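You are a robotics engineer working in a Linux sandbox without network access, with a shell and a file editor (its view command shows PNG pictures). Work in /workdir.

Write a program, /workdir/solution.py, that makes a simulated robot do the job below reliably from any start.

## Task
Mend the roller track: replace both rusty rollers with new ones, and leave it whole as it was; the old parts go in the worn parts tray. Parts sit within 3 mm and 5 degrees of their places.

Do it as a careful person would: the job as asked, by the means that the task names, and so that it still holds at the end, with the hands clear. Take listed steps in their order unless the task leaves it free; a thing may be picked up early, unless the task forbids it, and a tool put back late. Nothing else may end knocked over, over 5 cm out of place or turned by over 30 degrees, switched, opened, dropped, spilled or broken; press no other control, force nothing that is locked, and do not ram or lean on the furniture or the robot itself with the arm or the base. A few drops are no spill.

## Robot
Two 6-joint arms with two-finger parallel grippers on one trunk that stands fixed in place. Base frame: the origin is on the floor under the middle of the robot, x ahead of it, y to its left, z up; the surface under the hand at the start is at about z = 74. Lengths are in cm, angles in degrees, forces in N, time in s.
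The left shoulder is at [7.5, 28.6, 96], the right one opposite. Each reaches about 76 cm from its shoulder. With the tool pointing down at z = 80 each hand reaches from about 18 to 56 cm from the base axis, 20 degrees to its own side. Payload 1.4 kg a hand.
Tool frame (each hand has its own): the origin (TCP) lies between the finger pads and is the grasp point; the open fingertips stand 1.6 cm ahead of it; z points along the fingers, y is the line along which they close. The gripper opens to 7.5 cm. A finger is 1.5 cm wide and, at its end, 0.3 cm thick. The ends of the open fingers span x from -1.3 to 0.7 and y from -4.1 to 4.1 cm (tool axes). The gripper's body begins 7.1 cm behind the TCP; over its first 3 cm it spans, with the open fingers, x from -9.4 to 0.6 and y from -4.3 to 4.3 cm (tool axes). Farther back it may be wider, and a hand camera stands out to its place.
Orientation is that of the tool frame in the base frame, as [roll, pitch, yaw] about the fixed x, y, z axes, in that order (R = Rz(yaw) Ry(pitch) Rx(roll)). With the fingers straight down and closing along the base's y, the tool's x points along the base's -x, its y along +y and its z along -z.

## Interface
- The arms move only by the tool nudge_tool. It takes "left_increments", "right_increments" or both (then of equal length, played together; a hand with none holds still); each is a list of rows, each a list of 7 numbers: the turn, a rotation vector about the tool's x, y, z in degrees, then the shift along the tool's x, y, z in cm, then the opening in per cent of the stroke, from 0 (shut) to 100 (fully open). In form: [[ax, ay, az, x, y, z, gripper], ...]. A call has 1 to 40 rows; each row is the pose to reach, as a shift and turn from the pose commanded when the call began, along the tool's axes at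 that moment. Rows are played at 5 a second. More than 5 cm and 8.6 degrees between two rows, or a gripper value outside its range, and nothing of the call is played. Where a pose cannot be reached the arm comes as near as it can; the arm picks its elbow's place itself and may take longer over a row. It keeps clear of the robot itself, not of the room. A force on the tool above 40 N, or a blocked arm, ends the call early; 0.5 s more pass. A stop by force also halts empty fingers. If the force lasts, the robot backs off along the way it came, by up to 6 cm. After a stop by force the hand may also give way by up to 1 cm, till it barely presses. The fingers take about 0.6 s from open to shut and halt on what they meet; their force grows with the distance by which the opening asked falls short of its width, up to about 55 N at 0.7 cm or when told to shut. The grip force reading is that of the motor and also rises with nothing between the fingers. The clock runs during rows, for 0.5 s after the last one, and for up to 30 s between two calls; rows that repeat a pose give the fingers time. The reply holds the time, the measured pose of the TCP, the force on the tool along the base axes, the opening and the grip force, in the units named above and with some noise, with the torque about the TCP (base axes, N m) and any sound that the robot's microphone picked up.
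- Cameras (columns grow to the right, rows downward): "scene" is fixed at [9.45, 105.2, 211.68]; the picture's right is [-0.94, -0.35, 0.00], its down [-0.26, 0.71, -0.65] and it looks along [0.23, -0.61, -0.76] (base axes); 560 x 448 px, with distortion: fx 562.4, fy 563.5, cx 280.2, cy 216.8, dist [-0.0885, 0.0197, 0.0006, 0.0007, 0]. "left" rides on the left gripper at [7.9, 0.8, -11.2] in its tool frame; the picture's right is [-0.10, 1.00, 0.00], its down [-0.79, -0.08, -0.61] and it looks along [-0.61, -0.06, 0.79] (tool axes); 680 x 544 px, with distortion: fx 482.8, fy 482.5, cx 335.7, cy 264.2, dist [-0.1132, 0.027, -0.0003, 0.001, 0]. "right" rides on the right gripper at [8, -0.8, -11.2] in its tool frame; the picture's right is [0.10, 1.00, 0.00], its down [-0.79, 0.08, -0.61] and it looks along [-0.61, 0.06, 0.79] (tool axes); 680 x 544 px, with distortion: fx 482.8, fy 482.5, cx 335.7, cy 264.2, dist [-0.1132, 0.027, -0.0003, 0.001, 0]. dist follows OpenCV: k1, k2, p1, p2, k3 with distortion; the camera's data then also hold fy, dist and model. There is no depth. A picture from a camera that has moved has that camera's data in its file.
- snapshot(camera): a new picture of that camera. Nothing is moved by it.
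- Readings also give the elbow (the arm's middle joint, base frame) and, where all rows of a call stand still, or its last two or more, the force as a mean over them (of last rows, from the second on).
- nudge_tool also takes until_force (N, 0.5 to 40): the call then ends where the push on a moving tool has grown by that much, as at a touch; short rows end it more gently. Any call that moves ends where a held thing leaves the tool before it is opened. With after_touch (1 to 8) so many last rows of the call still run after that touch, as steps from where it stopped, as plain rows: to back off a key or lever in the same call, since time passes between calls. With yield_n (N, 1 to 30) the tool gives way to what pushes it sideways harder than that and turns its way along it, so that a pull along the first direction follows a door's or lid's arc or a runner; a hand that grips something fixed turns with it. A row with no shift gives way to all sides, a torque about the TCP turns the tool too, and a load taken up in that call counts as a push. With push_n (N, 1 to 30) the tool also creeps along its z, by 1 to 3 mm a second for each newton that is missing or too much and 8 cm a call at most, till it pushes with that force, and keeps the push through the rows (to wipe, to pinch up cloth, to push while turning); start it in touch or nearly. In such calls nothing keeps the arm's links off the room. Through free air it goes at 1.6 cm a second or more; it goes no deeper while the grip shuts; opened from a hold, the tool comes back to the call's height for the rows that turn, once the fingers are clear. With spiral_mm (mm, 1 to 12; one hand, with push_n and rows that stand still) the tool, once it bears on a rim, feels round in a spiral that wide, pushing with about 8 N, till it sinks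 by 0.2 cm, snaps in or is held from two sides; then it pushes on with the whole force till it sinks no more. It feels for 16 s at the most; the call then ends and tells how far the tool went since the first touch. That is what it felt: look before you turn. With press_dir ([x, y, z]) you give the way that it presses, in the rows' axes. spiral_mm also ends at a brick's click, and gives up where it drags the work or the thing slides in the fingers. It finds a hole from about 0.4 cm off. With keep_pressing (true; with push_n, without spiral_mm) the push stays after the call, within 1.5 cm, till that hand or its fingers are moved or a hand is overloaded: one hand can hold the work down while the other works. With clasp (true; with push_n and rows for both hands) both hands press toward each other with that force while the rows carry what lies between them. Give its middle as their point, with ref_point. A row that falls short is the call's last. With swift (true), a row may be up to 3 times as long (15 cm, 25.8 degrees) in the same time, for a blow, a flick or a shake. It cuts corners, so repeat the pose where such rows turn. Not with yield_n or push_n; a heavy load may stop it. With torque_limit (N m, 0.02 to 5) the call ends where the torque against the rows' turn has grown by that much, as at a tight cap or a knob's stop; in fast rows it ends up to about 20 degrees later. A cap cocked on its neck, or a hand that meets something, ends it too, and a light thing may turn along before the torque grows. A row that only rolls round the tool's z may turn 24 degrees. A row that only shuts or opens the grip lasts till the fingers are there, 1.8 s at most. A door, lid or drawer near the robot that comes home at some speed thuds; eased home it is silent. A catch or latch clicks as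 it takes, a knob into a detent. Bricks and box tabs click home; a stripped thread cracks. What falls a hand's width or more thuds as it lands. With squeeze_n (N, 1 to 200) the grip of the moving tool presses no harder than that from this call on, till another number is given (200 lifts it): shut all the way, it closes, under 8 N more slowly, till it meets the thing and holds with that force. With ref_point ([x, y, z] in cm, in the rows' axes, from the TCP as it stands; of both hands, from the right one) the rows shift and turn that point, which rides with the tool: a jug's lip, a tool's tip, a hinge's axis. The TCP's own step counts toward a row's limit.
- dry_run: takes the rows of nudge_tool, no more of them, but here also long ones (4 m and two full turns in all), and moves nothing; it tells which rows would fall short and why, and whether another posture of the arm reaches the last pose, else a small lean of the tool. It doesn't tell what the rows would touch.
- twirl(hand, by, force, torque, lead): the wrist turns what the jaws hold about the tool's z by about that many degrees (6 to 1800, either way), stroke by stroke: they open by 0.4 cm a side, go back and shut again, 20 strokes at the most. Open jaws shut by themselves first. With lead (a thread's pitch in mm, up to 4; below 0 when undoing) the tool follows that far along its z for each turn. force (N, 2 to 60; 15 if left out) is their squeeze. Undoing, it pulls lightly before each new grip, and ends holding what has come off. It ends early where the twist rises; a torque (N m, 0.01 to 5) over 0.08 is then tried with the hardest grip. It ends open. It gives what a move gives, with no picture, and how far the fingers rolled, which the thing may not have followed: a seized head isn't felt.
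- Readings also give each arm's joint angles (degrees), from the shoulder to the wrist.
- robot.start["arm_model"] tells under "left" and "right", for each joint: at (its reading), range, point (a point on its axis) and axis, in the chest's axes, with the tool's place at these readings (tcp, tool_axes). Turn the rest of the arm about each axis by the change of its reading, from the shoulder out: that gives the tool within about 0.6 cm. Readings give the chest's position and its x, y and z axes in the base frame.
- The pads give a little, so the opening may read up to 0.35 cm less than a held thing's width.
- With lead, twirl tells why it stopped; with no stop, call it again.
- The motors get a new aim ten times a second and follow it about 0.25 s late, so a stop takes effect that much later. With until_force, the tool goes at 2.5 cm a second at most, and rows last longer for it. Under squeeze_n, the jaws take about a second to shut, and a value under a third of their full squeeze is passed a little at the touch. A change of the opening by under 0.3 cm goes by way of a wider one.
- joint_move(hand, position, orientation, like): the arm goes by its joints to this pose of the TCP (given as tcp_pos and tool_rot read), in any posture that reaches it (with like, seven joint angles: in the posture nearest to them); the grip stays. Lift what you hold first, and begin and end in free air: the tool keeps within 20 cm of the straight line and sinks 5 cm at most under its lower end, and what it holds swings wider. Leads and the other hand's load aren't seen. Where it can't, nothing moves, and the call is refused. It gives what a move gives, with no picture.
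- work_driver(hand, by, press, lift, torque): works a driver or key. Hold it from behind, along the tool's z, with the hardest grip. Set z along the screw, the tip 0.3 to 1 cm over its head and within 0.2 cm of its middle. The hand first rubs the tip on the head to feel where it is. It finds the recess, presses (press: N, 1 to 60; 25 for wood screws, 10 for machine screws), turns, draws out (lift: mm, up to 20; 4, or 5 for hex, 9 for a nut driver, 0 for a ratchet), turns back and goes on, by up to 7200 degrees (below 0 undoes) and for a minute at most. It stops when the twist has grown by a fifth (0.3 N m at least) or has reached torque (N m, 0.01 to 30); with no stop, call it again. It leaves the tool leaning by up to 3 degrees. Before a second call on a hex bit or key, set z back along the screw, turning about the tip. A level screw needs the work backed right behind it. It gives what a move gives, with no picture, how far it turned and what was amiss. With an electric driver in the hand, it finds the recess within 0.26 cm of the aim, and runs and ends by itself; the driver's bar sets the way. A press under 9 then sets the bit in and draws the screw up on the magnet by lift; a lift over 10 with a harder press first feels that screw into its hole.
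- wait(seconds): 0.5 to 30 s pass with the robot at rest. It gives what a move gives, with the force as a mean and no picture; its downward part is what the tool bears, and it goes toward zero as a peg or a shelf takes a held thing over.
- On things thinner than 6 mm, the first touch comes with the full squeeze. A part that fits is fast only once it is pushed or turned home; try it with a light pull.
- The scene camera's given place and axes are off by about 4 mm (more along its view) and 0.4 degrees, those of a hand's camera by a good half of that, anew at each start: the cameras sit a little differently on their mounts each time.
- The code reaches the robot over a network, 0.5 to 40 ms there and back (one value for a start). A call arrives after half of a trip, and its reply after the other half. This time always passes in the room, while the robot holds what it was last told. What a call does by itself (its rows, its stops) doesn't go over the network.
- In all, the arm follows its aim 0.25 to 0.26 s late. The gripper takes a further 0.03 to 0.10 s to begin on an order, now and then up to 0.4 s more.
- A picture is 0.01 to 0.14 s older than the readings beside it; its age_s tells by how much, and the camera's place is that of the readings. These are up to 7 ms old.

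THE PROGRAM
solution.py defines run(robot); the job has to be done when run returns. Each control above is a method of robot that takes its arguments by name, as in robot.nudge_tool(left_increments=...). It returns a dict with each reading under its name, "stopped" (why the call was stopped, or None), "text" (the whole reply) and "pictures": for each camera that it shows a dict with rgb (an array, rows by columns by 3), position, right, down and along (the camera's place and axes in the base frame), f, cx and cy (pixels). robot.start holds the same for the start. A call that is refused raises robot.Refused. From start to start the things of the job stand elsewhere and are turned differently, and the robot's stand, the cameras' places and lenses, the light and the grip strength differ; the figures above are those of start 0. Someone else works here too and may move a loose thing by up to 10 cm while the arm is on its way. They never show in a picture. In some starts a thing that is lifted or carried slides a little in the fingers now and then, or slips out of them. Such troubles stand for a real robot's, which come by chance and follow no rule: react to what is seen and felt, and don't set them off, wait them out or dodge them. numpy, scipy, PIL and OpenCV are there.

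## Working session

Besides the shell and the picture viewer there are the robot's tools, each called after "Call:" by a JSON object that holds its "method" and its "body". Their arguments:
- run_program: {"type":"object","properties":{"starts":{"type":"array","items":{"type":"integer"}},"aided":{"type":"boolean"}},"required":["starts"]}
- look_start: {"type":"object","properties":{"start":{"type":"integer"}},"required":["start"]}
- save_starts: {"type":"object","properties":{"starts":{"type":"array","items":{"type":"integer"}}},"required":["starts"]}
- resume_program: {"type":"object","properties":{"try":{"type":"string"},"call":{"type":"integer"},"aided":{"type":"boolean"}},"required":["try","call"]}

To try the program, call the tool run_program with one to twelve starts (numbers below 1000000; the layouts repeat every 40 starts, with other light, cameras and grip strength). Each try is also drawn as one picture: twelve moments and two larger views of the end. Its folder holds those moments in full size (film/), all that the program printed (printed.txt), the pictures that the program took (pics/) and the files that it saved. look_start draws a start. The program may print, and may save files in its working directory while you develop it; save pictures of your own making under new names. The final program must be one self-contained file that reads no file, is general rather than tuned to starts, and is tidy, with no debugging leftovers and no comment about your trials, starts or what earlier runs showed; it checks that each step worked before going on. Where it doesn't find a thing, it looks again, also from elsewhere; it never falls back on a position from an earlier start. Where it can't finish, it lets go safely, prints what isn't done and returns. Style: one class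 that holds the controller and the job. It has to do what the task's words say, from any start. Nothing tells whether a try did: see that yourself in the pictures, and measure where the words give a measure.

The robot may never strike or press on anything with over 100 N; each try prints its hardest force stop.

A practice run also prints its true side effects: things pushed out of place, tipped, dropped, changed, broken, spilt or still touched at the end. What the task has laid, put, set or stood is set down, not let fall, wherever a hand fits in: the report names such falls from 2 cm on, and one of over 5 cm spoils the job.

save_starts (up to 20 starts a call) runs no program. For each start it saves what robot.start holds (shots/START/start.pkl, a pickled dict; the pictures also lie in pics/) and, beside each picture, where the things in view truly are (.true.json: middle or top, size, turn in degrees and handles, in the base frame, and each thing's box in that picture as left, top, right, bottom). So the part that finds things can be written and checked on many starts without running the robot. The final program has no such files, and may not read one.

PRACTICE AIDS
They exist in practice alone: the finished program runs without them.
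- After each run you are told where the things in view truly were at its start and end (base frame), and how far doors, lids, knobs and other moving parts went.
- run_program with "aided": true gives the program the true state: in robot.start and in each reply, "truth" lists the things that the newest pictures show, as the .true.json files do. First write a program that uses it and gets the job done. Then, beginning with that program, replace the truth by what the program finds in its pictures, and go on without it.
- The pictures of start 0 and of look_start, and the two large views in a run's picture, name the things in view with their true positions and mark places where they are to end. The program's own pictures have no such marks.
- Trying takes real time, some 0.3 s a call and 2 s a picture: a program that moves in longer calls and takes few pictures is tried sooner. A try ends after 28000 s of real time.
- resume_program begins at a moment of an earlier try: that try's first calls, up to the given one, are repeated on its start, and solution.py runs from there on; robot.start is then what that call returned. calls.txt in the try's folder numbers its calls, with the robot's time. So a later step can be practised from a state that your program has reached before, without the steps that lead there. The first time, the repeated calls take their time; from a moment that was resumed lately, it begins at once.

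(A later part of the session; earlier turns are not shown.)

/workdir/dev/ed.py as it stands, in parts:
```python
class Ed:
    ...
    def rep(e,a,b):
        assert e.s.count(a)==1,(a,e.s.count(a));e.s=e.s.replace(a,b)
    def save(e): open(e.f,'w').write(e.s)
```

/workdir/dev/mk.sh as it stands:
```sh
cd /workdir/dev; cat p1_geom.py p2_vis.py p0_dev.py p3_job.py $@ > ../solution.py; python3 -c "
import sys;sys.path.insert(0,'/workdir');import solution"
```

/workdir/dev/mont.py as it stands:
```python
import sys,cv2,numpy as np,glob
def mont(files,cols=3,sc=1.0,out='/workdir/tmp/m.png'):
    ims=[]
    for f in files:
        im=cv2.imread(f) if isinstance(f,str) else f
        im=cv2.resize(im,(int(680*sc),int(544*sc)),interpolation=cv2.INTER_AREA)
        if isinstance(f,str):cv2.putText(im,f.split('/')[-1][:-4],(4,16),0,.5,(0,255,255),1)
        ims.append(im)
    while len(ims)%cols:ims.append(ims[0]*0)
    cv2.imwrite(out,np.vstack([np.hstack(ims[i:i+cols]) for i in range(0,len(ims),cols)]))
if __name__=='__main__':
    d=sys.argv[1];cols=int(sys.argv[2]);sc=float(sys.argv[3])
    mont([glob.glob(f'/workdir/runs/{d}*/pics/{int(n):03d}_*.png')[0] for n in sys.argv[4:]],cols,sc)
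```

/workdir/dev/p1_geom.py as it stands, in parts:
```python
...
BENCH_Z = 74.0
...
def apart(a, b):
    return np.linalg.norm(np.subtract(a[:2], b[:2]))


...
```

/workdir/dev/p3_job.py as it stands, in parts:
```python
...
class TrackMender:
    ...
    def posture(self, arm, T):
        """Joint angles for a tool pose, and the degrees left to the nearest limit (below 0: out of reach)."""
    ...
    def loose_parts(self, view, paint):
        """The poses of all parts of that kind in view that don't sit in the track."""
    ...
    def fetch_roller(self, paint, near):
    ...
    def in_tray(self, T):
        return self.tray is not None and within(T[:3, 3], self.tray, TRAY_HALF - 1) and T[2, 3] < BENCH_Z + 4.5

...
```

```bash
cd /workdir/dev; sed -n 1,400p p3_job.py
```

```text
# ---------------------------------------------------------------- the robot and its job

class Trouble(Exception):
    """A step did not work; the job goes on from what is then known."""


class TrackMender:
    """Lifts the near rail off, tilts the rollers out from under the far one and in again, and refits the rail."""

    def __init__(self, robot):
        self.robot = robot
        self.reading = dict(robot.start)
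        self.arms = self.left, self.right = self.make_arm('left', 1), self.make_arm('right', -1)
        self.bench = np.zeros(GRID.shape[:2], np.float32)
        self.track = self.slots = self.worn = None
        self.loose_rail = None
        self.tray = self.lane = None
        self.spares_near = np.array([40.0, 28.0])
        self.strays = []
        self.discarded = self.troubles = 0

    # ---- arms

    def make_arm(self, name, side):
        model = self.reading['arm_model'][name]
        chest = pose(self.reading['chest position'], rotation(self.reading['chest axes']))
        joints = np.flatnonzero(np.linalg.norm(model['axis'], axis=1) > 0.5)
        low, high = np.array(model['range'])[joints].T
        arm = SimpleNamespace(
            name=name, side=side, low=low, high=high, at=np.array(model['at'])[joints],
            points=apply(chest, np.array(model['point'])[joints]),
            axes=unit(np.array(model['axis'])[joints]) @ chest[:3, :3].T,
            home=chest @ pose(model['tcp'], rotation(model['tool_axes'])),
            way=np.zeros(6), bias=np.zeros(6), lift=0.0, lifted=0.0, opening=7.5,
            error=np.zeros(6), levelled=False, parked=False, load=None, view=None)
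        arm.aim, arm.command, arm.read = arm.at.copy(), arm.home, self.read_pose(arm)
        view = make_view(self.reading['pictures'][name])
        fingers = fit_gripper(view, arm.read, side, self.width(arm))
        arm.lens = inverse(arm.read) @ view.T
        arm.mount = inverse(arm.read) @ fingers.T if fingers.support > 0.3 else np.eye(4)
        return arm

    def read_pose(self, arm):
        R = Rotation.from_euler('xyz', self.reading[arm.name + '_tool_rot'], degrees=True).as_matrix()
        return pose(self.reading[arm.name + '_tcp_pos'], R)

    def width(self, arm):
        return self.reading[arm.name + '_grip_width']

    def as_true(self, arm, T):
        """Where the tool truly is when it is read at T, as far as the pictures have told."""
        return nudged(T @ arm.mount, arm.error)

    def as_read(self, arm, T):
        return nudged(T, -arm.error) @ inverse(arm.mount)

    def tool(self, arm):
        return self.as_true(arm, arm.read)

    def tool_at(self, arm, q):
        return self.as_true(arm, forward(arm, q)[0])

    def aimed(self, arm):
        return self.tool_at(arm, arm.aim)

    def posture(self, arm, T):
        """Joint angles for a tool pose, and the degrees left to the nearest limit (below 0: out of reach)."""
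        target, q = self.as_read(arm, T), arm.at.copy()
        q[0] -= arm.side * (heading(apply(target, -15 * Z) - arm.points[0]) - heading(arm.points[5] - arm.points[0]))
        roll = q[5] - arm.side * angles(forward(arm, q)[0][:3, :3].T @ target[:3, :3])[2]
        q[5] = np.clip((roll + 180) % 360 - 180, arm.low[5], arm.high[5])
        q, miss = solve(arm, target, q)
        room = (np.minimum(q - arm.low, arm.high - q) - [1, 1, 18, 1, 1, 1]).min()
        return q, room if miss < 0.05 else min(room, 0) - 10 * miss

    def play(self, arm, aims, hold):
        """Takes the joints through these angles, leading each by its friction and by the force it is to lift with."""
        commands = []
        for q, lift in zip(aims, np.linspace(arm.lifted, arm.lift, len(aims) + 1)[1:]):
            arm.way, arm.aim = np.clip(arm.way + (q - arm.aim) / 0.1, -1, 1), q
            T, J = forward(arm, q)
            friction = np.array([0.25, 0.2 + 0.014 * apart(T[:3, 3], arm.points[0]), 0.3, 0.3, 0.3, 0.25])
            lever = T[:3, :3] @ inverse(arm.load.grip)[:3, 3] if arm.load else np.zeros(3)
            torque = lift * (np.degrees(J[2]) + np.cross(lever, Z) @ J[3:])
            commands.append(forward(arm, q + arm.bias + arm.way * friction + SOFTNESS * torque)[0])
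        commands = between([arm.command] + commands, 4.8, 8.2) + commands[-1:] * hold
        arm.lifted, arm.parked = arm.lift, False
        while commands:
            batch, commands = commands[:40], commands[40:]
            steps = [inverse(arm.command) @ T for T in batch]
            rows = [np.r_[angles(T[:3, :3]), T[:3, 3], 100 * arm.opening / 7.5].tolist() for T in steps]
            try:
                self.reading.update(self.robot.nudge_tool(**{arm.name + '_increments': rows}))
            except self.robot.Refused as refusal:
                arm.aim = solve(arm, arm.read, arm.aim)[0]
                raise Trouble(f'a move was refused: {refusal}') from None
            arm.command, arm.read = batch[-1], self.read_pose(arm)
            if self.reading['stopped']:
                log('STOPPED', self.reading['text'])  # DEV
                arm.aim, arm.command = solve(arm, arm.read, arm.aim)[0], arm.read
                raise Trouble(f'the {arm.name} arm stopped: {self.reading["stopped"]}')
            if arm.load and self.width(arm) < arm.load.width - 0.8:
                raise Trouble(f'the {arm.name} hand has lost its part')

    def move(self, arm, *poses, step=2.5, hold=2, touch=False):
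        """Moves the tool through these poses. Unless it may end in touch, what it falls short by is learnt."""
        aims, q = [], arm.aim
        for T in between([self.aimed(arm), *poses], step, min(7.0, 4 * step)):
            q, miss = solve(arm, self.as_read(arm, T), q)
            if miss > 1.5:
                raise Trouble(f'the {arm.name} hand cannot reach there')
            aims.append(q)
        self.play(arm, aims, hold)
        lag = arm.aim - solve(arm, arm.read, arm.aim, 0)[0]
        log('  move', arm.name[0], 't', self.reading['t'], 'at', self.tool(arm)[:3, 3], 'off', gap(poses[-1], self.tool(arm)), 'lag', lag, 'F', self.reading[arm.name + '_ft_force'], 'w', self.width(arm))  # DEV
        if not touch:
            arm.bias = np.clip(arm.bias + 0.25 * np.clip(lag, -1, 1), -2, 2)

    def cross(self, arm, T):
        """Goes up, across by the joints and down to a tool pose, keeping what the hand holds above the bench's things."""
        ends = apply(inverse(arm.load.grip), np.outer([-1, 1], X) * arm.load.reach) if arm.load else np.zeros((1, 3))

        def raised(P):
            return shifted(P, Z * max(0, CROSSING_Z - apply(P, ends)[:, 2].min()))

        start = solve(arm, self.as_read(arm, raised(self.aimed(arm))), arm.aim)[0]
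        end = self.posture(arm, raised(T))[0]
        path = [self.tool_at(arm, q) for q in np.linspace(start, end, 2 + int(np.abs(end - start).max() / 14))]
        path[1:-1] = [raised(P) for P in path[1:-1]]
        self.move(arm, *path, T, step=3.0 if arm.load else 4.0)

    def park(self, arm):
        if not arm.parked:
            self.cross(arm, flat(26, 42 * arm.side, BENCH_Z + 26, 180 + 25 * arm.side) @ grip_pose(0, 0, 0))
            arm.parked = True

    def travel(self, arm, T):
        self.park(self.left if arm is self.right else self.right)
        self.cross(arm, T)

    def carry(self, arm, frame, *poses, **how):
        """Moves the held part through poses that are given in that frame."""
        self.move(arm, *[frame @ P @ arm.load.grip for P in poses], **how)

    def carried(self, arm):
        """The held part's pose in the track's frame."""
        return inverse(self.track) @ self.tool(arm) @ inverse(arm.load.grip)

    def set_fingers(self, arm, opening):
        arm.opening = opening
        self.play(arm, [arm.aim], 2)

    def release(self, arm, opening):
        """Lets go of a part that is borne from below, and draws the hand up."""
        arm.load, arm.lift = None, 0.0
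        self.set_fingers(arm, opening)
        self.move(arm, shifted(self.aimed(arm), 6 * Z), step=1.5)

    # ---- looking

    def look(self, arm):
        view = make_view(self.robot.snapshot(camera=arm.name)['pictures'][arm.name])
        arm.read = view.T @ inverse(arm.lens)
        view.T = self.tool(arm) @ inverse(arm.mount) @ arm.lens
        hide_gripper(view, self.tool(arm), arm.side, self.width(arm))
        if arm.load:
            hide_solids(view, self.held(arm))
        shown.append(view)  # DEV
        return view

    def look_over(self, arm, place):
        """A picture from well above a place on the bench; after trouble, from another side."""
        yaw = heading(arm.points[0, :2] - place[:2]) + (0, 30, -30)[self.troubles % 3]
        target = flat(place[0], place[1], BENCH_Z + 3, yaw)
        options = [target @ grip_pose(0, 0, pitch) @ pose((7.0, 0, -back))
                   for back in (22, 18) for pitch in (0, -10, 10, -20, 20, 30, 40)]
        postures = [self.posture(arm, T) for T in options if T[2, 3] > BENCH_Z + 16]
        self.travel(arm, self.tool_at(arm, max(postures, key=lambda posture: min(posture[1], 8))[0]))
        view = self.look(arm)
        if arm.levelled:
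            self.note_bench(view)
        return view

    def search(self, what, spot, near, arm=None):
        """Looks at a place, then farther and farther from it, till spot(arm, view) has its thing well in view."""
        places = [(x, y) for x in (28, 46) for y in range(-55, 56, 22)]
        for place in [near] + sorted(places, key=lambda p: apart(p, near)):
            for _ in range(3):
                hand = arm or (self.left if place[1] > 10 else self.right)
                T = spot(hand, self.look_over(hand, np.array(place, float)))
                log('search', what, len(shown), place, None if T is None else T[:3, 3])  # DEV
                if T is None:
                    break
                if apart(T[:3, 3], place) < 8:
                    return T
                place = T[:2, 3]
        raise Trouble(f'{what} was not found')

    def note_bench(self, view):
        self.bench[from_above(view, view.bench, 0) > 0.6] = 1

    def held(self, arm):
        return placed(arm.load.model, self.tool(arm) @ inverse(arm.load.grip)) if arm.load else []

    def rails(self):
        return (FAR,) if self.loose_rail else (NEAR, FAR)

    def scene(self):
        return placed(track_model(self.slots, self.rails()), self.track)

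    def fit_track(self, arm, view, T, doubt, reach):
        """Fits the track near T; the fit turns about the tool, because that is how the readings err."""
        about = pose(self.tool(arm)[:3, 3])
        model = placed(track_model(self.slots or slot_paints(view, T), self.rails()), inverse(about) @ T)
        lean = 1.2 if arm.levelled else 3.0
        found = fit(view, model, about, [doubt, doubt, 0.5, lean, lean, 3 * doubt], reach, self.held(arm))
        log('  track', len(shown), found.d, 'sup %.2f %d' % (found.support, found.count))  # DEV
        found.T = found.T @ inverse(about) @ T
        return found

    def track_matches(self, view):
        layers = [(TEAL, 6.5, (17, 1.2), [(0, side * RAIL_Y) for side in self.rails()])]
        if self.slots:
            layers.append((STEEL, 5.3, (1.3, 7), [slot_pose(k)[:2, 3] for k in range(5) if self.slots[k] == STEEL]))
        return matches(view, layers, 0.12)[:4]

    def anchor(self, arm, view, seen):
        """Takes the track's seen pose as the measure of how this hand's readings err."""
        fix = self.track @ inverse(seen)
        view.T = fix @ view.T
        arm.error, arm.levelled = gap(arm.read @ arm.mount, fix @ self.tool(arm)), True

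    def see_track(self, arm):
        """A picture from nearby that shows the track where it is known to be."""
        view = self.look(arm)
        starts = [(0 * X, 32), (0 * X, 60)] + [(shift, 40) for shift in (X, -X, Y, -Y, Z / 2, -Z / 2)]
        fits = []
        for shift, reach in starts:
            fits.append(self.fit_track(arm, view, self.track @ pose(1.5 * shift), 0.8, reach))
            if fits[-1].support > 0.6:
                break
        found = max(fits, key=merit)
        if found.support < 0.5 or found.count < 80:
            arm.levelled = False
            raise Trouble('the track is not where it was')
        self.anchor(arm, view, found.T)
        return view

    def spot_track(self, arm, view):
        found = max((self.fit_track(arm, view, T, 1.2, 30) for T in self.track_matches(view)), key=merit, default=None)
        if found is None or found.support < 0.55 or found.count < 120:
            return None
        about = pose(self.tool(arm)[:3, 3])
        level = about @ pose(R=turn(np.cross(found.T[:3, 2], Z), np.degrees(1))) @ inverse(about) @ found.T
        level = flat(level[0, 3], level[1, 3], BENCH_Z, heading(level[:3, 0]))
        if self.slots is None or np.linalg.norm(gap(level, self.track) * [1, 1, 1, 0, 0, 0.5]) > 5:
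            if found.count < 400:
                return level
            self.track = level
        self.anchor(arm, view, found.T)
        self.note_bench(view)
        arm.view = view
        return self.track

    def find_track(self, arm):
        """A picture of the whole track from above."""
        arm.view = None
        self.search('the track', self.spot_track, (42, -6) if self.track is None else self.track[:2, 3], arm)
        if arm.view is None:
            raise Trouble('the track cannot be made out')
        return arm.view

    def fit_part(self, view, part, doubt, tries):
        """The fit of a loose part near the pose that it is thought to have."""
        rail = part.paint == TEAL
        spread = np.array([doubt, doubt, 0.6 * doubt, 3 if rail else 0.01, 3 * doubt, 3 * doubt])
        found = best_fit(view, part.model, part.T, spread, self.scene(), 0.93, tries)
        log('  part', len(shown), found.T[:3, 3], gap(part.T, found.T), 'sup %.2f %d' % (found.support, found.count), found.sigma)  # DEV
        found.T = found.T if rail else upright(found.T)
        return found

    def loose_parts(self, view, paint):
        """The poses of all parts of that kind in view that don't sit in the track."""
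        seats = [slot_pose(slot) for slot, there in enumerate(self.slots) if there == paint] + [rail_pose(FAR)]
        half = (17, 1.1) if paint == TEAL else (7, 1.3 if paint == STEEL else 1.8)
        taken, out = [(self.track @ seat)[:3, 3] for seat in seats], []
        for height in (1.2 if paint == TEAL else 2.6, 7.0):
            for T in matches(view, [(paint, height + 0.8, half, [(0, 0)])], 0.3):
                if T[0, 3] > 68 or any(apart(T[:3, 3], p) < 2 for p in taken):
                    continue
                found = self.fit_part(view, make_part(paint, shifted(T, height * Z)), 1.3, 4)
                if (found.support > 0.62 and found.count > 60 and found.sigma[:3].max() < 0.3
                        and -1 < found.T[2, 3] - BENCH_Z < 11
                        and all(np.linalg.norm(found.T[:3, 3] - p) > 2.5 for p in taken)):
                    out.append(found.T)
                    taken.append(found.T[:3, 3])
            if out:
                break
        return out

    def see_load(self, arm, view):
        """Measures how the part lies in the fingers, in which it may have slid."""
        part = arm.load
        spread = np.array([0.6, 0.05, 0.3, 1.0 if part.paint == TEAL else 0.01, 3.5, 0.4])
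        found = best_fit(view, part.model, self.tool(arm) @ inverse(part.grip), spread, self.scene(), 0.67, 40)
        log('  load', len(shown), inverse(found.T)[:3] @ self.tool(arm)[:, 3], np.degrees(np.arcsin((inverse(found.T) @ self.tool(arm))[2, 0])).round(1), 'sup %.2f %d' % (found.support, found.count), found.sigma)  # DEV
        if found.support > 0.5 and found.count > 25:
            part.grip = inverse(found.T) @ self.tool(arm)

    def see_both(self, arm):
        self.see_load(arm, self.see_track(arm))
        return self.carried(arm)

    def sits(self, view, paint, seat):
        """Whether the picture shows such a part sitting at this pose in the track."""
        part = make_part(paint, self.track @ seat)
        found = self.fit_part(view, part, 0.4, 4)
        ends = np.outer([-1, 1], X) * (PIN_X if paint == TEAL else AXLE)
        off = apply(inverse(part.T) @ found.T, ends) - ends
        log('  sits', off.ravel())  # DEV
        return found.support > 0.55 and np.abs(off).max() < 0.6

    # ---- taking hold

    def headroom(self, T):
        """How far the hand's camera and body are above the bench and the track at this tool pose."""
        points = apply(T, [[x, y, z] for x, z in ((10, -10), (11.3, -12), (0.8, -6.4), (-9.4, -7.1)) for y in (-3, 3)])
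        return (points[:, 2] - BENCH_Z - 7 * within(points, self.track, (18, 11))).min()

    def room(self, arm, tools):
        """How much the hand has to spare at the tightest of these tool poses, in degrees of a joint."""
        return min(min(self.posture(arm, T)[1], 6 * self.headroom(T)) for T in tools)

    def plan(self, arm, part, goals):
        """The best way for this hand to hold a part so as to reach it and its goals: (merit, part's pose, grip)."""
        rail, options = part.paint == TEAL, []
        for T in [part.T] + ([] if part.seat is not None and not rail else [part.T @ flat(0, 0, 0, 180)]):
            for k, grip in enumerate(RAIL_GRIPS if rail else ROLLER_GRIPS):
                stops = [T, shifted(T, 8 * Z)] + [facing(G, T[:3, 0]) if rail else G for G in goals]
                room = self.room(arm, [P @ grip_pose(*grip) for P in stops])
                options.append((min(room, 12) - 0.7 * k, T, grip_pose(*grip)))
                if room > 12:
                    break
        return max(options, key=lambda option: option[0])

    def slot_goals(self, slot):
        return [self.track @ P for P in (slot_pose(slot), slot_pose(slot, 9, 4, 13), slot_pose(slot, 7, 9, 13))]

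    def locate(self, arm, part):
        if part.seat is not None:
            self.see_track(arm)
            return
        found = self.fit_part(self.look(arm), part, 1.0, 24)
        if found.support < 0.62 or found.count < 30:
            raise Trouble('the part is not where it was')
        part.T = found.T

    def pick(self, arm, part, T, grip):
        log('PICK', arm.name, part.paint, T[:3, 3], heading(T[:3, 0]), grip[:3, 3], np.degrees(np.arcsin(grip[2, 0])))  # DEV
        part.T, arm.opening = T, part.width + 2.3
        self.travel(arm, shifted(part.T @ grip, 7.5 * Z))
        self.locate(arm, part)
        for _ in range(3):
            self.move(arm, shifted(part.T @ grip, 3.6 * Z))
            self.locate(arm, part)
            if apart((part.T @ grip)[:3, 3], self.tool(arm)[:3, 3]) < 0.7:
                break
        self.move(arm, part.T @ grip, step=1.0, touch=True)
        if self.tool(arm)[2, 3] - (part.T @ grip)[2, 3] > 1.2:
            raise Trouble('the fingers met something on their way down')
        self.set_fingers(arm, 0)
        if abs(self.width(arm) - part.width) > 0.35:
            raise Trouble('the fingers did not close on the part')
        held = inverse(part.T) @ self.tool(arm)
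        part.grip = grip_pose(held[0, 3], held[2, 3], -np.degrees(np.arcsin(held[2, 0])))
        arm.load = part

    def lift(self, arm, height):
        arm.lift = arm.load.weight
        self.move(arm, shifted(self.aimed(arm), height * Z), step=0.8)

    # ---- the rail

    def map_bench(self):
        """Notes the clear bench that the scene camera shows, once its picture is lined up with the track."""
        view = make_view(self.robot.snapshot(camera='scene')['pictures']['scene'])
        found = fit(view, track_model(self.slots, self.rails()), self.track, [2, 2, 0.4, 0.4, 0.4, 3], 22)
        log('  scene', found.d, 'sup %.2f %d' % (found.support, found.count))  # DEV
        if found.support > 0.3:
            view.T = self.track @ inverse(found.T) @ view.T
            self.note_bench(view)

    def free_spot(self, arm, part, grip, most=np.inf):
        """The handiest pose, if it costs no more than most, at which the hand can lay a part on clear bench.

        The rail is to lie near its seat, a roller where it cannot roll to the bench's edge and the right hand reaches it.
        """
        rail = part.paint == TEAL
        room = self.bench * ~within(GRID, self.track, (18.5, 11.9))
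        if self.tray is not None:
```

```bash
cd /workdir/dev; sed -n 400,790p p3_job.py
```

```text
        if self.tray is not None:
            room *= ~within(GRID, self.tray, TRAY_HALF + 1.5)
        if self.loose_rail and not rail:
            room *= ~within(GRID, self.loose_rail.T, RAIL_HALF[:2] + 0.5)
        wish = self.track @ rail_pose() if rail else flat(34, 5, BENCH_Z, 0)
        detour = np.abs(apply(inverse(wish), GRID)) @ [0.6, 0.3, 0] + 0.3 * np.maximum(GRID[..., 1] - wish[1, 3], 0)
        for hand in (arm, arm if rail else self.right):
            detour[np.linalg.norm(GRID[..., :2] - hand.points[0, :2], axis=2) > (55 if rail else 62)] = np.inf
        options = []
        for twist in range(-90, 90, 10):
            yaw = heading(wish[:3, 0]) + twist
            footprint, around = (share(room, stamp(yaw, half)) for half in (
                ((17.8, 1.9), (9, 4)) if rail else ((9.8, 3.8), (9, 7))))
            cost = np.where(footprint > 0.99, detour + 0.1 * abs(twist) + 40 * (1 - around), np.inf)
            options += [(cost[i, j], yaw, *GRID[i, j]) for i, j in np.argwhere(cost < most)]
        tried = []
        for _, yaw, x, y, z in sorted(options):
            if len(tried) < 30 and all(apart((x, y), p) + 0.1 * abs(yaw - p[2]) > 2.5 for p in tried):
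                tried.append((x, y, yaw))
                for T in (flat(x, y, z + (RAIL_HALF[2] if rail else RADIUS), yaw + half) for half in (0, 180)):
                    if self.room(arm, [shifted(T, up * Z) @ grip for up in (0, 10)]) > 4 and (
                            rail or arm is self.right or self.plan(self.right, make_part(part.paint, T), [])[0] > 3):
                        log('  spot', _, T[:3, 3], heading(T[:3, 0]), inverse(self.track)[:2] @ T[:, 3])  # DEV
                        return T
        return None

    def find_spot(self, arm, part, grip):
        """Looks around the track till a good place to lay the part is known; at last any place will do."""
        self.map_bench()
        places = ((0, -16), (0, 16), (-22, -12), (22, -16)) if part.paint == TEAL else ((-22, -16), (-24, 0), (0, -18))
        for k, (x, y) in enumerate(places):
            if self.free_spot(arm, part, grip, 14 + 4 * k) is not None:
                break
            self.look_over(arm, apply(self.track, (x, y, 0)))
        return self.free_spot(arm, part, grip) is not None

    def take_rail(self):
        part = make_part(TEAL, self.track @ rail_pose(), rail_pose())
        arm, (_, part.T, grip) = self.best_hand(part, [])
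        if not self.find_spot(arm, part, grip):
            raise Trouble('there is no room to lay the rail down')
        self.pick(arm, part, part.T, grip)
        self.loose_rail, part.seat = part, None
        self.lift(arm, 4)

    def best_hand(self, part, goals):
        """The right hand if it has room enough, else the one that has more, with its plan."""
        best = None
        for arm in (self.right, self.left):
            plan = self.plan(arm, part, goals)
            if best is None or plan[0] > best[1][0]:
                best = arm, plan
            if plan[0] > 3:
                break
        return best

    def lay_aside(self, arm):
        part = arm.load
        for _ in range(3):
            T = self.free_spot(arm, part, part.grip)
            if T is None:
                break
            log('LAY', inverse(self.track)[:3] @ T[:, 3], heading(T[:3, 0]) - heading(self.track[:3, 0]))  # DEV
            self.travel(arm, shifted(T, 9 * Z) @ part.grip)
            view = self.look(arm)
            self.see_load(arm, view)
            things = from_above(view, np.isin(view.label, (WOOD, RED, RUST)), 2) > 0.5
            if things[within(GRID, T, (part.reach, part.width / 2 + 0.6))].mean() < 0.03:
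                self.carry(arm, T, pose(1.0 * Z), step=1.5, hold=0, touch=True)
                arm.lift = 0.0
                self.carry(arm, T, pose(), step=0.35, touch=True)
                part.T = self.tool(arm) @ inverse(part.grip)
                part.T = flat(part.T[0, 3], part.T[1, 3], T[2, 3], heading(part.T[:3, 0]))
                if part.paint != TEAL:
                    self.strays.append((part.paint, part.T[:2, 3]))
                self.release(arm, part.width + 1.4)
                return
            self.bench[things] = 0
        raise Trouble('there is no room to lay the part down')

    def fetch_rail(self):
        part = self.loose_rail

        def spot(arm, view):
            return min(self.loose_parts(view, TEAL), key=lambda T: apart(T[:3, 3], part.T[:3, 3]), default=None)

        part.T = facing(self.search('the rail', spot, part.T[:2, 3]), part.T[:3, 0])
        arm, (_, T, grip) = self.best_hand(part, [self.track @ rail_pose(NEAR, up) for up in (0, 6)])
        self.pick(arm, part, T, grip)
        self.lift(arm, 3)

    def seat_rail(self, arm):
        """Lowers the rail onto its two pins; if it stays on their tips, it is wriggled till they find the holes."""
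        part = arm.load
        seat = facing(self.track @ rail_pose(), (self.tool(arm) @ inverse(part.grip))[:3, 0])
        holes = np.outer([-PIN_X, PIN_X], X)

        def heights():
            off = apply(inverse(seat) @ self.track @ self.carried(arm), holes) - holes
            log('  holes', off.ravel())  # DEV
            return off[:, 2]

        self.travel(arm, seat @ pose(5.5 * Z) @ part.grip)
        for _ in range(6):
            self.see_both(arm)
            self.carry(arm, seat, pose(3.0 * Z), step=1.0)
            self.see_both(arm)
            heights()  # DEV
            self.carry(arm, seat, pose(0.9 * Z), step=0.5, hold=0, touch=True)
            heights()  # DEV
            arm.lift = 0.0
            self.carry(arm, seat, pose(0.5 * Z), step=0.2, touch=True)
            if heights().max() > 0.6:
                self.carry(arm, seat, *[flat(0.6 * np.sin(k * np.pi / 16), 0, 0.8, 1.6 * (-1) ** (k // 2))
                                        for k in range(32)], pose(0.5 * Z), touch=True)
            if heights().min() < 0.6:
                arm.lift = -1.0
                self.carry(arm, seat, pose(), step=0.3, touch=True)
                self.see_both(arm)
                if heights().max() < 0.45:
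                    break
            arm.lift = part.weight
            self.carry(arm, seat, pose(1.5 * Z), pose(4.5 * Z), step=0.8)
        else:
            raise Trouble('the rail does not go onto its pins')
        self.release(arm, part.width + 2.0)
        view = self.see_track(arm)
        part.T = seat
        if not self.sits(view, TEAL, inverse(self.track) @ seat):
            raise Trouble('the rail does not sit on its pins')
        self.loose_rail = None

    # ---- the rollers

    def draw_out(self, arm, slot):
        """Raises the roller's near end over the bar and draws its far axle out from under the rail."""
        arm.lift = 0.8 * arm.load.weight
        self.carry(arm, self.track, slot_pose(slot, 9.05, 3.9, 6), slot_pose(slot, 8.95, 4.0, 13), step=0.45, hold=1,
                   touch=True)
        self.back_out(arm, slot)

    def back_out(self, arm, slot):
        arm.lift = arm.load.weight
        self.carry(arm, self.track, slot_pose(slot, 6.8, 4.1, 13), step=0.45, hold=1, touch=True)
        if apply(self.carried(arm), -AXLE * X)[1] > BAR_IN - 0.2:
            raise Trouble('the roller does not come free')
        self.carry(arm, self.track, slot_pose(slot, 6.8, 8, 13), step=1.2)

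    def take_roller(self, slot):
        part = make_part(self.slots[slot], self.track @ slot_pose(slot), slot_pose(slot))
        _, T, grip = self.plan(self.right, part, self.slot_goals(slot))
        self.pick(self.right, part, T, grip)
        self.slots[slot] = part.seat = None
        self.draw_out(self.right, slot)

    def fetch_roller(self, paint, near):
        def spot(arm, view):
            poses = [T for T in self.loose_parts(view, paint) if not self.in_tray(T)]
            return min(poses, key=lambda T: apart(T[:3, 3], near), default=None)

        part = make_part(paint, self.search('a roller', spot, near))
        part.slot = max(k for k in range(5) if self.slots[k] is None) if paint == STEEL else None
        arm, (room, T, grip) = self.best_hand(part, self.slot_goals(part.slot) if paint == STEEL else [self.tray_goal(0)])
        log('option', part.slot, arm.name, room)  # DEV
        if room < 3:
            arm, (room, T, grip) = self.left, self.plan(self.left, part, [])
            part.handed = True
            if room < 0 or not self.find_spot(arm, part, grip):
                raise Trouble('a roller is out of reach')
        self.pick(arm, part, T, grip)
        if self.strays:
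            self.strays.pop()
        else:
            self.spares_near = part.T[:2, 3]
        self.lift(arm, 3)

    def insert(self, arm):
        """Slides the far axle into its slot under the rail, feeling for it if need be, and lowers the near end."""
        part, slot = arm.load, arm.load.slot

        def tips():
            off = apply(self.carried(arm), [-AXLE * X, AXLE * X]) - [(slot - 2) * SPACING, 0, 0]
            log('  tips', off.ravel())  # DEV
            return off

        self.travel(arm, self.track @ slot_pose(slot, 6.8, 9.5, 13) @ part.grip)
        for _ in range(5):
            self.see_both(arm)
            self.carry(arm, self.track, slot_pose(slot, 6.5, 4.6, 13), step=1.0)
            self.see_both(arm)
            tips()  # DEV
            self.carry(arm, self.track, slot_pose(slot, 7.3, 4.05, 13), slot_pose(slot, 8.9, 4.0, 13), step=0.4, touch=True)
            if tips()[0, 1] < 8.3:
                centre = slot_pose(slot, 8.8, 4.0, 13)
                spiral = [turn(np.cos(k * np.pi / 4) * Z + np.sin(k * np.pi / 4) * Y, 0.8 + k / 14) for k in range(28)]
                self.carry(arm, self.track, *[centre @ pose(R=R) for R in spiral], centre, touch=True)
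            self.see_both(arm)
            if tips()[0, 1] > 8.3:
                arm.lift = 0.0
                self.carry(arm, self.track, slot_pose(slot, 9.1, 3.95, 12), slot_pose(slot, 9.15, 3.9, 6),
                           slot_pose(slot, 9.15), step=0.4, touch=True)
                self.see_both(arm)
                if np.abs(tips()[:, 2] - AXLE_Z).max() < 0.45:
                    break
                self.draw_out(arm, slot)
            else:
                self.back_out(arm, slot)
        else:
            raise Trouble('the roller does not go into its slot')
        self.strays.append((part.paint, (self.track @ slot_pose(slot))[:2, 3]))
        self.release(arm, part.width + 1.8)
        if not self.sits(self.see_track(arm), part.paint, slot_pose(slot)):
            raise Trouble('the roller does not sit in its slot')
        self.strays.pop()
        self.slots[slot] = part.paint

    def in_tray(self, T):
        return self.tray is not None and within(T[:3, 3], self.tray, TRAY_HALF - 1) and T[2, 3] < BENCH_Z + 4.5

    def tray_goal(self, lane):
        return self.tray @ pose((0, lane, TRAY_FLOOR + RADIUS))

    def spot_tray(self, arm, view):
        for T in matches(view, [(RED, 2.5, TRAY_HALF, [(0, 0)])], 0.15)[:2]:
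            found = max((fit(view, tray_model(), T @ flat(0, 0, 0, yaw), [2, 2, 0.4, 1, 1, 6], 45, self.held(arm))
                         for yaw in (0, 90)), key=merit)
            log('  tray', len(shown), found.d, 'sup %.2f %d' % (found.support, found.count), found.sigma)  # DEV
            if found.support > 0.5 and found.count > 30:
                self.tray, arm.view = facing(found.T, arm.points[0] - found.T[:3, 3]), view
                return self.tray
        return None

    def find_tray(self):
        """A picture of the whole tray from above."""
        self.search('the tray', self.spot_tray, (42, -40) if self.tray is None else self.tray[:2, 3], self.right)
        return self.right.view

    def see_tray(self, arm, view):
        found = fit(view, tray_model(), self.tray, [1, 1, 0.4, 1, 1, 3], 45, self.held(arm))
        log('  tray', len(shown), found.d, 'sup %.2f %d' % (found.support, found.count), found.sigma)  # DEV
        if found.support > 0.5 and found.count > 15 and found.sigma[:2].max() < 0.5:
            self.tray = found.T
            return True
        return False

    def check_tray(self):
        """Sees that the tray holds what was put in, and notes the middle of its widest free strip."""
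        view = self.find_tray()
        rust = (from_above(view, view.label == RUST, 3.0) > 0.5) & within(GRID, self.tray, TRAY_HALF - 0.5)
        log('rust in tray', rust.sum() * CELL ** 2, self.discarded)  # DEV
        self.lane = 3.8
        if self.discarded and rust.sum() * CELL ** 2 < 15:
            raise Trouble('the tray does not show what was put in')
        if self.discarded:
            low, high = np.percentile(apply(inverse(self.tray), GRID[rust])[:, 1], [3, 97])
            self.lane = np.clip((high + TRAY_HALF[1] if low + high < 0 else low - TRAY_HALF[1]) / 2, -5, 5)

    def discard(self, arm):
        part, lane = arm.load, self.lane
        for _ in range(4):
            self.travel(arm, shifted(self.tray_goal(lane), 7.5 * Z) @ part.grip)
            view, before = self.look(arm), self.tray
            self.see_load(arm, view)
            if not self.see_tray(arm, view):
                self.find_tray()
            elif apart(before[:3, 3], self.tray[:3, 3]) < 2:
                break
        else:
            raise Trouble('the tray cannot be made out')
        goal = self.tray_goal(lane)
        self.carry(arm, goal, pose(5 * Z), pose(Z), step=1.5, hold=0, touch=True)
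        arm.lift = 0.0
        self.carry(arm, goal, pose(), step=0.35, touch=True)
        if (self.tool(arm) @ inverse(part.grip))[2, 3] > goal[2, 3] + 1.5:
            self.lift(arm, 7)
            self.lane = -lane
            raise Trouble('the roller met something in the tray')
        self.release(arm, part.width + 1.0)
        self.discarded += 1
        self.lane = None

    # ---- the job

    def survey(self):
        slots = slot_paints(self.find_track(self.right), self.track)
        if None in slots:
            raise Trouble('not all rollers of the track are in view')
        self.slots = slots
        self.worn = [slot for slot, paint in enumerate(slots) if paint == RUST]
        log('slots', self.slots)  # DEV

    def inspect(self):
        """The flaws that a last look at the track shows."""
        view = self.find_track(self.right)
        flaws = [f'roller {slot + 1} does not sit in its slot' for slot in range(5) if not self.sits(view, STEEL, slot_pose(slot))]
        return flaws + [f'the {name} rail does not sit on its pins' for name, side in (('near', NEAR), ('far', FAR))
                        if not self.sits(view, TEAL, rail_pose(side))]

    def next_step(self):
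        """Does what the state of things calls for; False when nothing is left to do."""
        if self.slots is None:
            self.survey()
            return True
        arm = next((arm for arm in self.arms if arm.load), None)
        mended = self.slots == [STEEL] * 5
        lost = [hand for hand in ([arm] if arm else self.arms) if not hand.levelled]
        if lost:
            self.find_track(lost[0])
        elif arm and (arm.load.handed or arm.load.paint == TEAL and not mended):
            self.lay_aside(arm)
        elif arm:
            {TEAL: self.seat_rail, RUST: self.discard, STEEL: self.insert}[arm.load.paint](arm)
        elif self.lane is None:
            self.check_tray()
        elif self.strays:
            self.fetch_roller(*self.strays[-1])
        elif not mended and not self.loose_rail:
            self.take_rail()
        elif RUST in self.slots:
            self.take_roller(self.slots.index(RUST))
        elif None in self.slots:
            self.fetch_roller(STEEL, self.spares_near)
        elif self.loose_rail:
            self.fetch_rail()
        else:
            return False
        return True

    def recover(self):
        """Notes a part that has left the fingers, and brings empty hands up."""
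        for arm in self.arms:
            part = arm.load
            if part and self.width(arm) < part.width - 0.8:
                part.T = self.tool(arm) @ inverse(part.grip)
                arm.load, arm.lift = None, 0.0
                if part.paint != TEAL:
                    self.strays.append((part.paint, part.T[:2, 3]))
            if not arm.load and self.tool(arm)[2, 3] < CROSSING_Z - 1:
                self.set_fingers(arm, min(7.5, self.width(arm) + 1.5))
                self.move(arm, shifted(self.aimed(arm), 6 * Z), step=1.5)

    def attempt(self, step, *args):
        """What the step returns, or the trouble that ended it."""
        try:
            return step(*args)
        except Trouble as trouble:
            print('Trouble:', trouble)
            log('TROUBLE', trouble)  # DEV
            self.troubles += 1
            if step != self.recover:
                self.attempt(self.recover)
            return trouble

    def undone(self):
        if self.slots is None:
            return ['the track was not made out']
        names = {RUST: 'still holds a rusty roller', None: 'is empty'}
        left = [f'slot {slot + 1} {names[paint]}' for slot, paint in enumerate(self.slots) if paint != STEEL]
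        left += ['not every rusty roller is in the tray'] * (self.discarded < len(self.worn))
        return left + ['the near rail is off'] * (self.loose_rail is not None)

    def mend(self):
        while self.troubles < MOST_TROUBLES and self.attempt(self.next_step):
            pass
        for arm in self.arms:
            for _ in range(2):
                if arm.load:
                    self.attempt(self.lay_aside, arm)
        flaws = self.undone() or self.attempt(self.inspect)
        for arm in self.arms:
            self.attempt(self.park, arm)
        if isinstance(flaws, Trouble):
            flaws = ['the last look at the track failed']
        print('Not done: ' + '; '.join(flaws) if flaws else 'The track is mended and the rusty rollers are in the tray.')
        print('END', self.reading['t'], len(shown), self.troubles)  # DEV


def run(robot):
    robot = Recorder(robot)  # DEV
    try:  # DEV
        TrackMender(robot).mend()
    finally:  # DEV
        robot.save()  # DEV
```

View /workdir/start0/pics/000_scene.png

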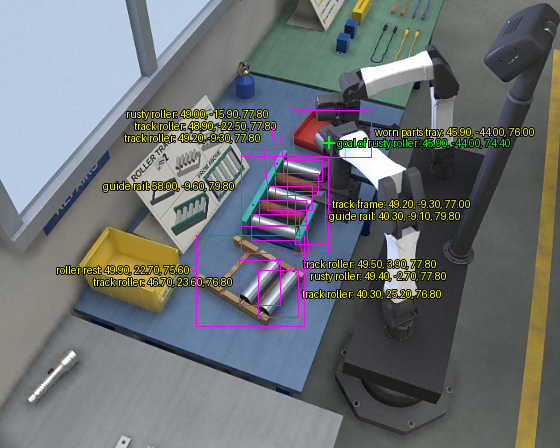

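```bash
cd /workdir/runs; ls; cd 008_start1; grep -v "^  move\|^  track\|^  part\|^  tray\|^  load" dev.txt | cut -c1-120; cat ../../dev/ed.py ../../dev/rp.py ../../dev/mv.py
```

```text
003_start0
004_start10
004_start5
005_start5
006_start0
007_start0
007_start1
007_start2
008_start1
008_start3
search the track 1 (42, -6) [37.27  3.13 74.  ]
search the track 2 [37.27  3.13] [37.1   3.55 74.  ]
slots [7, 2, 7, 2, 7]
search the track 3 [37.1   3.55] [37.1   3.55 74.  ]
search the tray 4 (42, -40) [ 38.01 -35.11  73.69]
rust in tray 0.0 0
  scene [ 2.14  0.88  0.05  0.06  0.56 -1.38] sup 0.28 364
  spot 11.138309381703495 [54.   -5.   75.18] -103.12128958527894 [ 4.49 18.4 ]
  spot 11.138309381703495 [54.   -5.   75.18] -103.12128958527894 [ 4.49 18.4 ]
PICK right 1 [28.5   5.55 79.8 ] -103.12128958527894 [3.7 0.  0.9] -20.0
  spot 11.138309381703495 [54.   -5.   75.18] -103.12128958527894 [ 4.49 18.4 ]
LAY [ 4.49 18.4   1.18] 0.0
PICK right 2 [38.6   9.97 77.8 ] 166.87871041472107 [0.  0.  0.3] -29.999999999999996
search the tray 11 [ 37.75 -34.76] [ 38.02 -34.58  73.22]
rust in tray 58.0 1
PICK right 2 [35.6  -2.88 77.8 ] 166.87871041472107 [0.  0.  0.3] -29.999999999999996
search the tray 15 [ 38.44 -34.43] [ 38.   -34.84  73.54]
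rust in tray 114.5 2
search a roller 16 [40. 28.] [38.89 41.2  76.57]
search a roller 17 [38.89 41.2 ] [39.01 40.97 76.62]
option 3 left 12.0
PICK left 7 [39.01 40.97 76.62] -76.2726278065811 [0.  0.  0.3] -29.999999999999996
  tips [ -0.27   6.52   4.45  -0.26 -11.2    8.62]
  tips [-0.16  8.01  3.63 -0.15 -9.62  8.17]
  tips [-0.01  7.87  3.7  -0.14 -9.78  8.15]
  tips [ -0.26   6.54   4.61  -0.18 -11.2    8.66]
  tips [-0.08  8.76  3.95 -0.08 -8.96  8.13]
  tips [ 0.03  8.66  3.91 -0.01 -9.07  8.05]
  tips [-0.01  9.17  3.79 -0.02 -9.03  3.79]
  sits [-0.1  -0.02 -0.04 -0.1   0.01 -0.  ]
search a roller 28 [39.34 41.5 ] None
search a roller 29 (46, 33) None
search a roller 30 (28, 33) [32.31 40.15 76.36]
search a roller 31 [32.31 40.15] None
search a roller 32 (46, 55) None
search a roller 33 (28, 55) [30.89 39.06 79.97]
search a roller 34 [30.89 39.06] [32.44 39.51 76.67]
option 1 left 12.0
PICK left 7 [32.44 39.51 76.67] -76.45879248659912 [0.  0.  0.3] -29.999999999999996
  tips [  0.19   6.2    4.52   0.06 -11.53   8.6 ]
  tips [ 0.03  7.92  3.64 -0.06 -9.65  8.37]
  tips [-0.01  7.88  3.69 -0.17 -9.73  8.28]
  tips [ -0.05   6.53   4.62  -0.04 -11.21   8.68]
  tips [-0.11  7.92  3.54 -0.14 -9.67  8.21]
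  tips [-0.01  7.88  3.68 -0.12 -9.72  8.33]
  tips [ -0.12   6.58   4.71  -0.09 -11.16   8.79]
  tips [-0.12  8.66  3.87 -0.03 -9.08  7.96]
  tips [ 0.01  8.61  3.83  0.03 -9.12  7.92]
  tips [ 0.    9.01  3.78 -0.01 -9.19  3.9 ]
  sits [ 0.03 -0.   -0.05  0.03 -0.01  0.02]
search the rail 48 [53.67 -5.32] [53.68 -5.04 74.84]
PICK right 1 [53.68 -5.04 74.84] -102.68071583940961 [3.7 0.  0.9] -20.0
  holes [-0.27  0.08  3.36 -0.27  0.09  3.24]
  holes [-0.37 -0.05  1.73 -0.37  0.04  1.55]
  holes [-0.37 -0.03  1.62 -0.37  0.05  1.34]
  holes [-0.93  0.36  1.95 -0.94  0.14  1.36]
  holes [-0.2   0.14  3.45 -0.2   0.14  3.27]
  holes [ 0.01 -0.03  0.9   0.01 -0.06  0.85]
  holes [ 0.12 -0.17  0.19  0.12 -0.14  0.28]
  holes [ 0.12 -0.17  0.19  0.12 -0.14  0.28]
  holes [ 0.09 -0.03 -0.01  0.09 -0.04  0.02]
  sits [ 0.13  0.01 -0.01  0.13 -0.05 -0.03]
search the track 57 [37.1   3.55] [37.1   3.55 74.  ]
  sits [-0.   -0.13 -0.1  -0.01  0.03  0.04]
  sits [ 0.1  -0.05 -0.06  0.1   0.01  0.04]
  sits [ 0.01 -0.11 -0.14  0.01 -0.   -0.01]
  sits [-0.02 -0.05 -0.04 -0.02  0.02  0.06]
  sits [ 0.06 -0.03 -0.07  0.06 -0.    0.01]
  sits [-0.01 -0.   -0.05 -0.01 -0.03 -0.09]
  sits [ 0.01  0.06 -0.05  0.01  0.01 -0.03]
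class Ed:
    def __init__(e,f): e.f=f;e.s=open(f).read()
    def sub(e,a,b,new):
        assert e.s.count(a)==1,(a,e.s.count(a))
        i=e.s.index(a);j=e.s.index(b,i+1);e.s=e.s[:i]+new+e.s[j:]
    def rep(e,a,b):
        assert e.s.count(a)==1,(a,e.s.count(a));e.s=e.s.replace(a,b)
    def save(e): open(e.f,'w').write(e.s)
# offline replay of a run's log with the current solution.py
import sys,glob,pickle,os,numpy as np
sys.path.insert(0,'/workdir')
import solution as S
class Replay:
    class Refused(Exception):pass
    def __init__(s,d): s.start,s.calls=pickle.load(open(d+'/log.pkl','rb'));s.k=0
    def __getattr__(s,name):
        def call(**kw):
            if s.k>=len(s.calls): raise SystemExit('log ends')
            n,k,r=s.calls[s.k];s.k+=1
            if n!=name: raise SystemExit('diverged at %d'%s.k)
            return r
        return call
if __name__=='__main__':
    os.makedirs('/workdir/tmp/rp',exist_ok=True);os.chdir('/workdir/tmp/rp')
    S.run(Replay(glob.glob('/workdir/runs/'+sys.argv[1]+'*')[0]))
import sys,glob
from mont import mont
d=glob.glob(f'/workdir/runs/{sys.argv[1]}*')[0]
mont([f'{d}/v{int(n):03d}.jpg' for n in sys.argv[4:]],int(sys.argv[2]),float(sys.argv[3]))
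```

```bash
cd /workdir/dev; cat > /tmp/e.py <<'EOF'
from ed import Ed
e=Ed('p3_job.py')
e.rep("arm.lift = -1.0\n","arm.lift = -4.0\n")
e.rep("""        postures = [self.posture(arm, T) for T in options if T[2, 3] > BENCH_Z + 16]
""","""        postures = [self.posture(arm, T) for T in options if T[2, 3] > BENCH_Z + 16]
        arm.opening = arm.opening if arm.load else 7.5
""")
e.rep("""            poses = [T for T in self.loose_parts(view, paint) if not self.in_tray(T)]
            return min(poses, key=lambda T: apart(T[:3, 3], near), default=None)
""","""            poses[:] = sorted((T for T in self.loose_parts(view, paint) if not self.in_tray(T)),
                              key=lambda T: apart(T[:3, 3], near))
            return poses[0] if poses else None
""")
e.rep("""    def fetch_roller(self, paint, near):
""","""    def fetch_roller(self, paint, near):
        poses = []

""")
e.rep("self.spares_near = part.T[:2, 3]","self.spares_near = poses[:2][-1][:2, 3]")
e.save()
EOF
python3 /tmp/e.py 2>&1 || PYTHONPATH=. python3 /tmp/e.py; sh mk.sh
```

```text
Traceback (most recent call last):
  File "/tmp/e.py", line 1, in <module>
    from ed import Ed
ModuleNotFoundError: No module named 'ed'
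```

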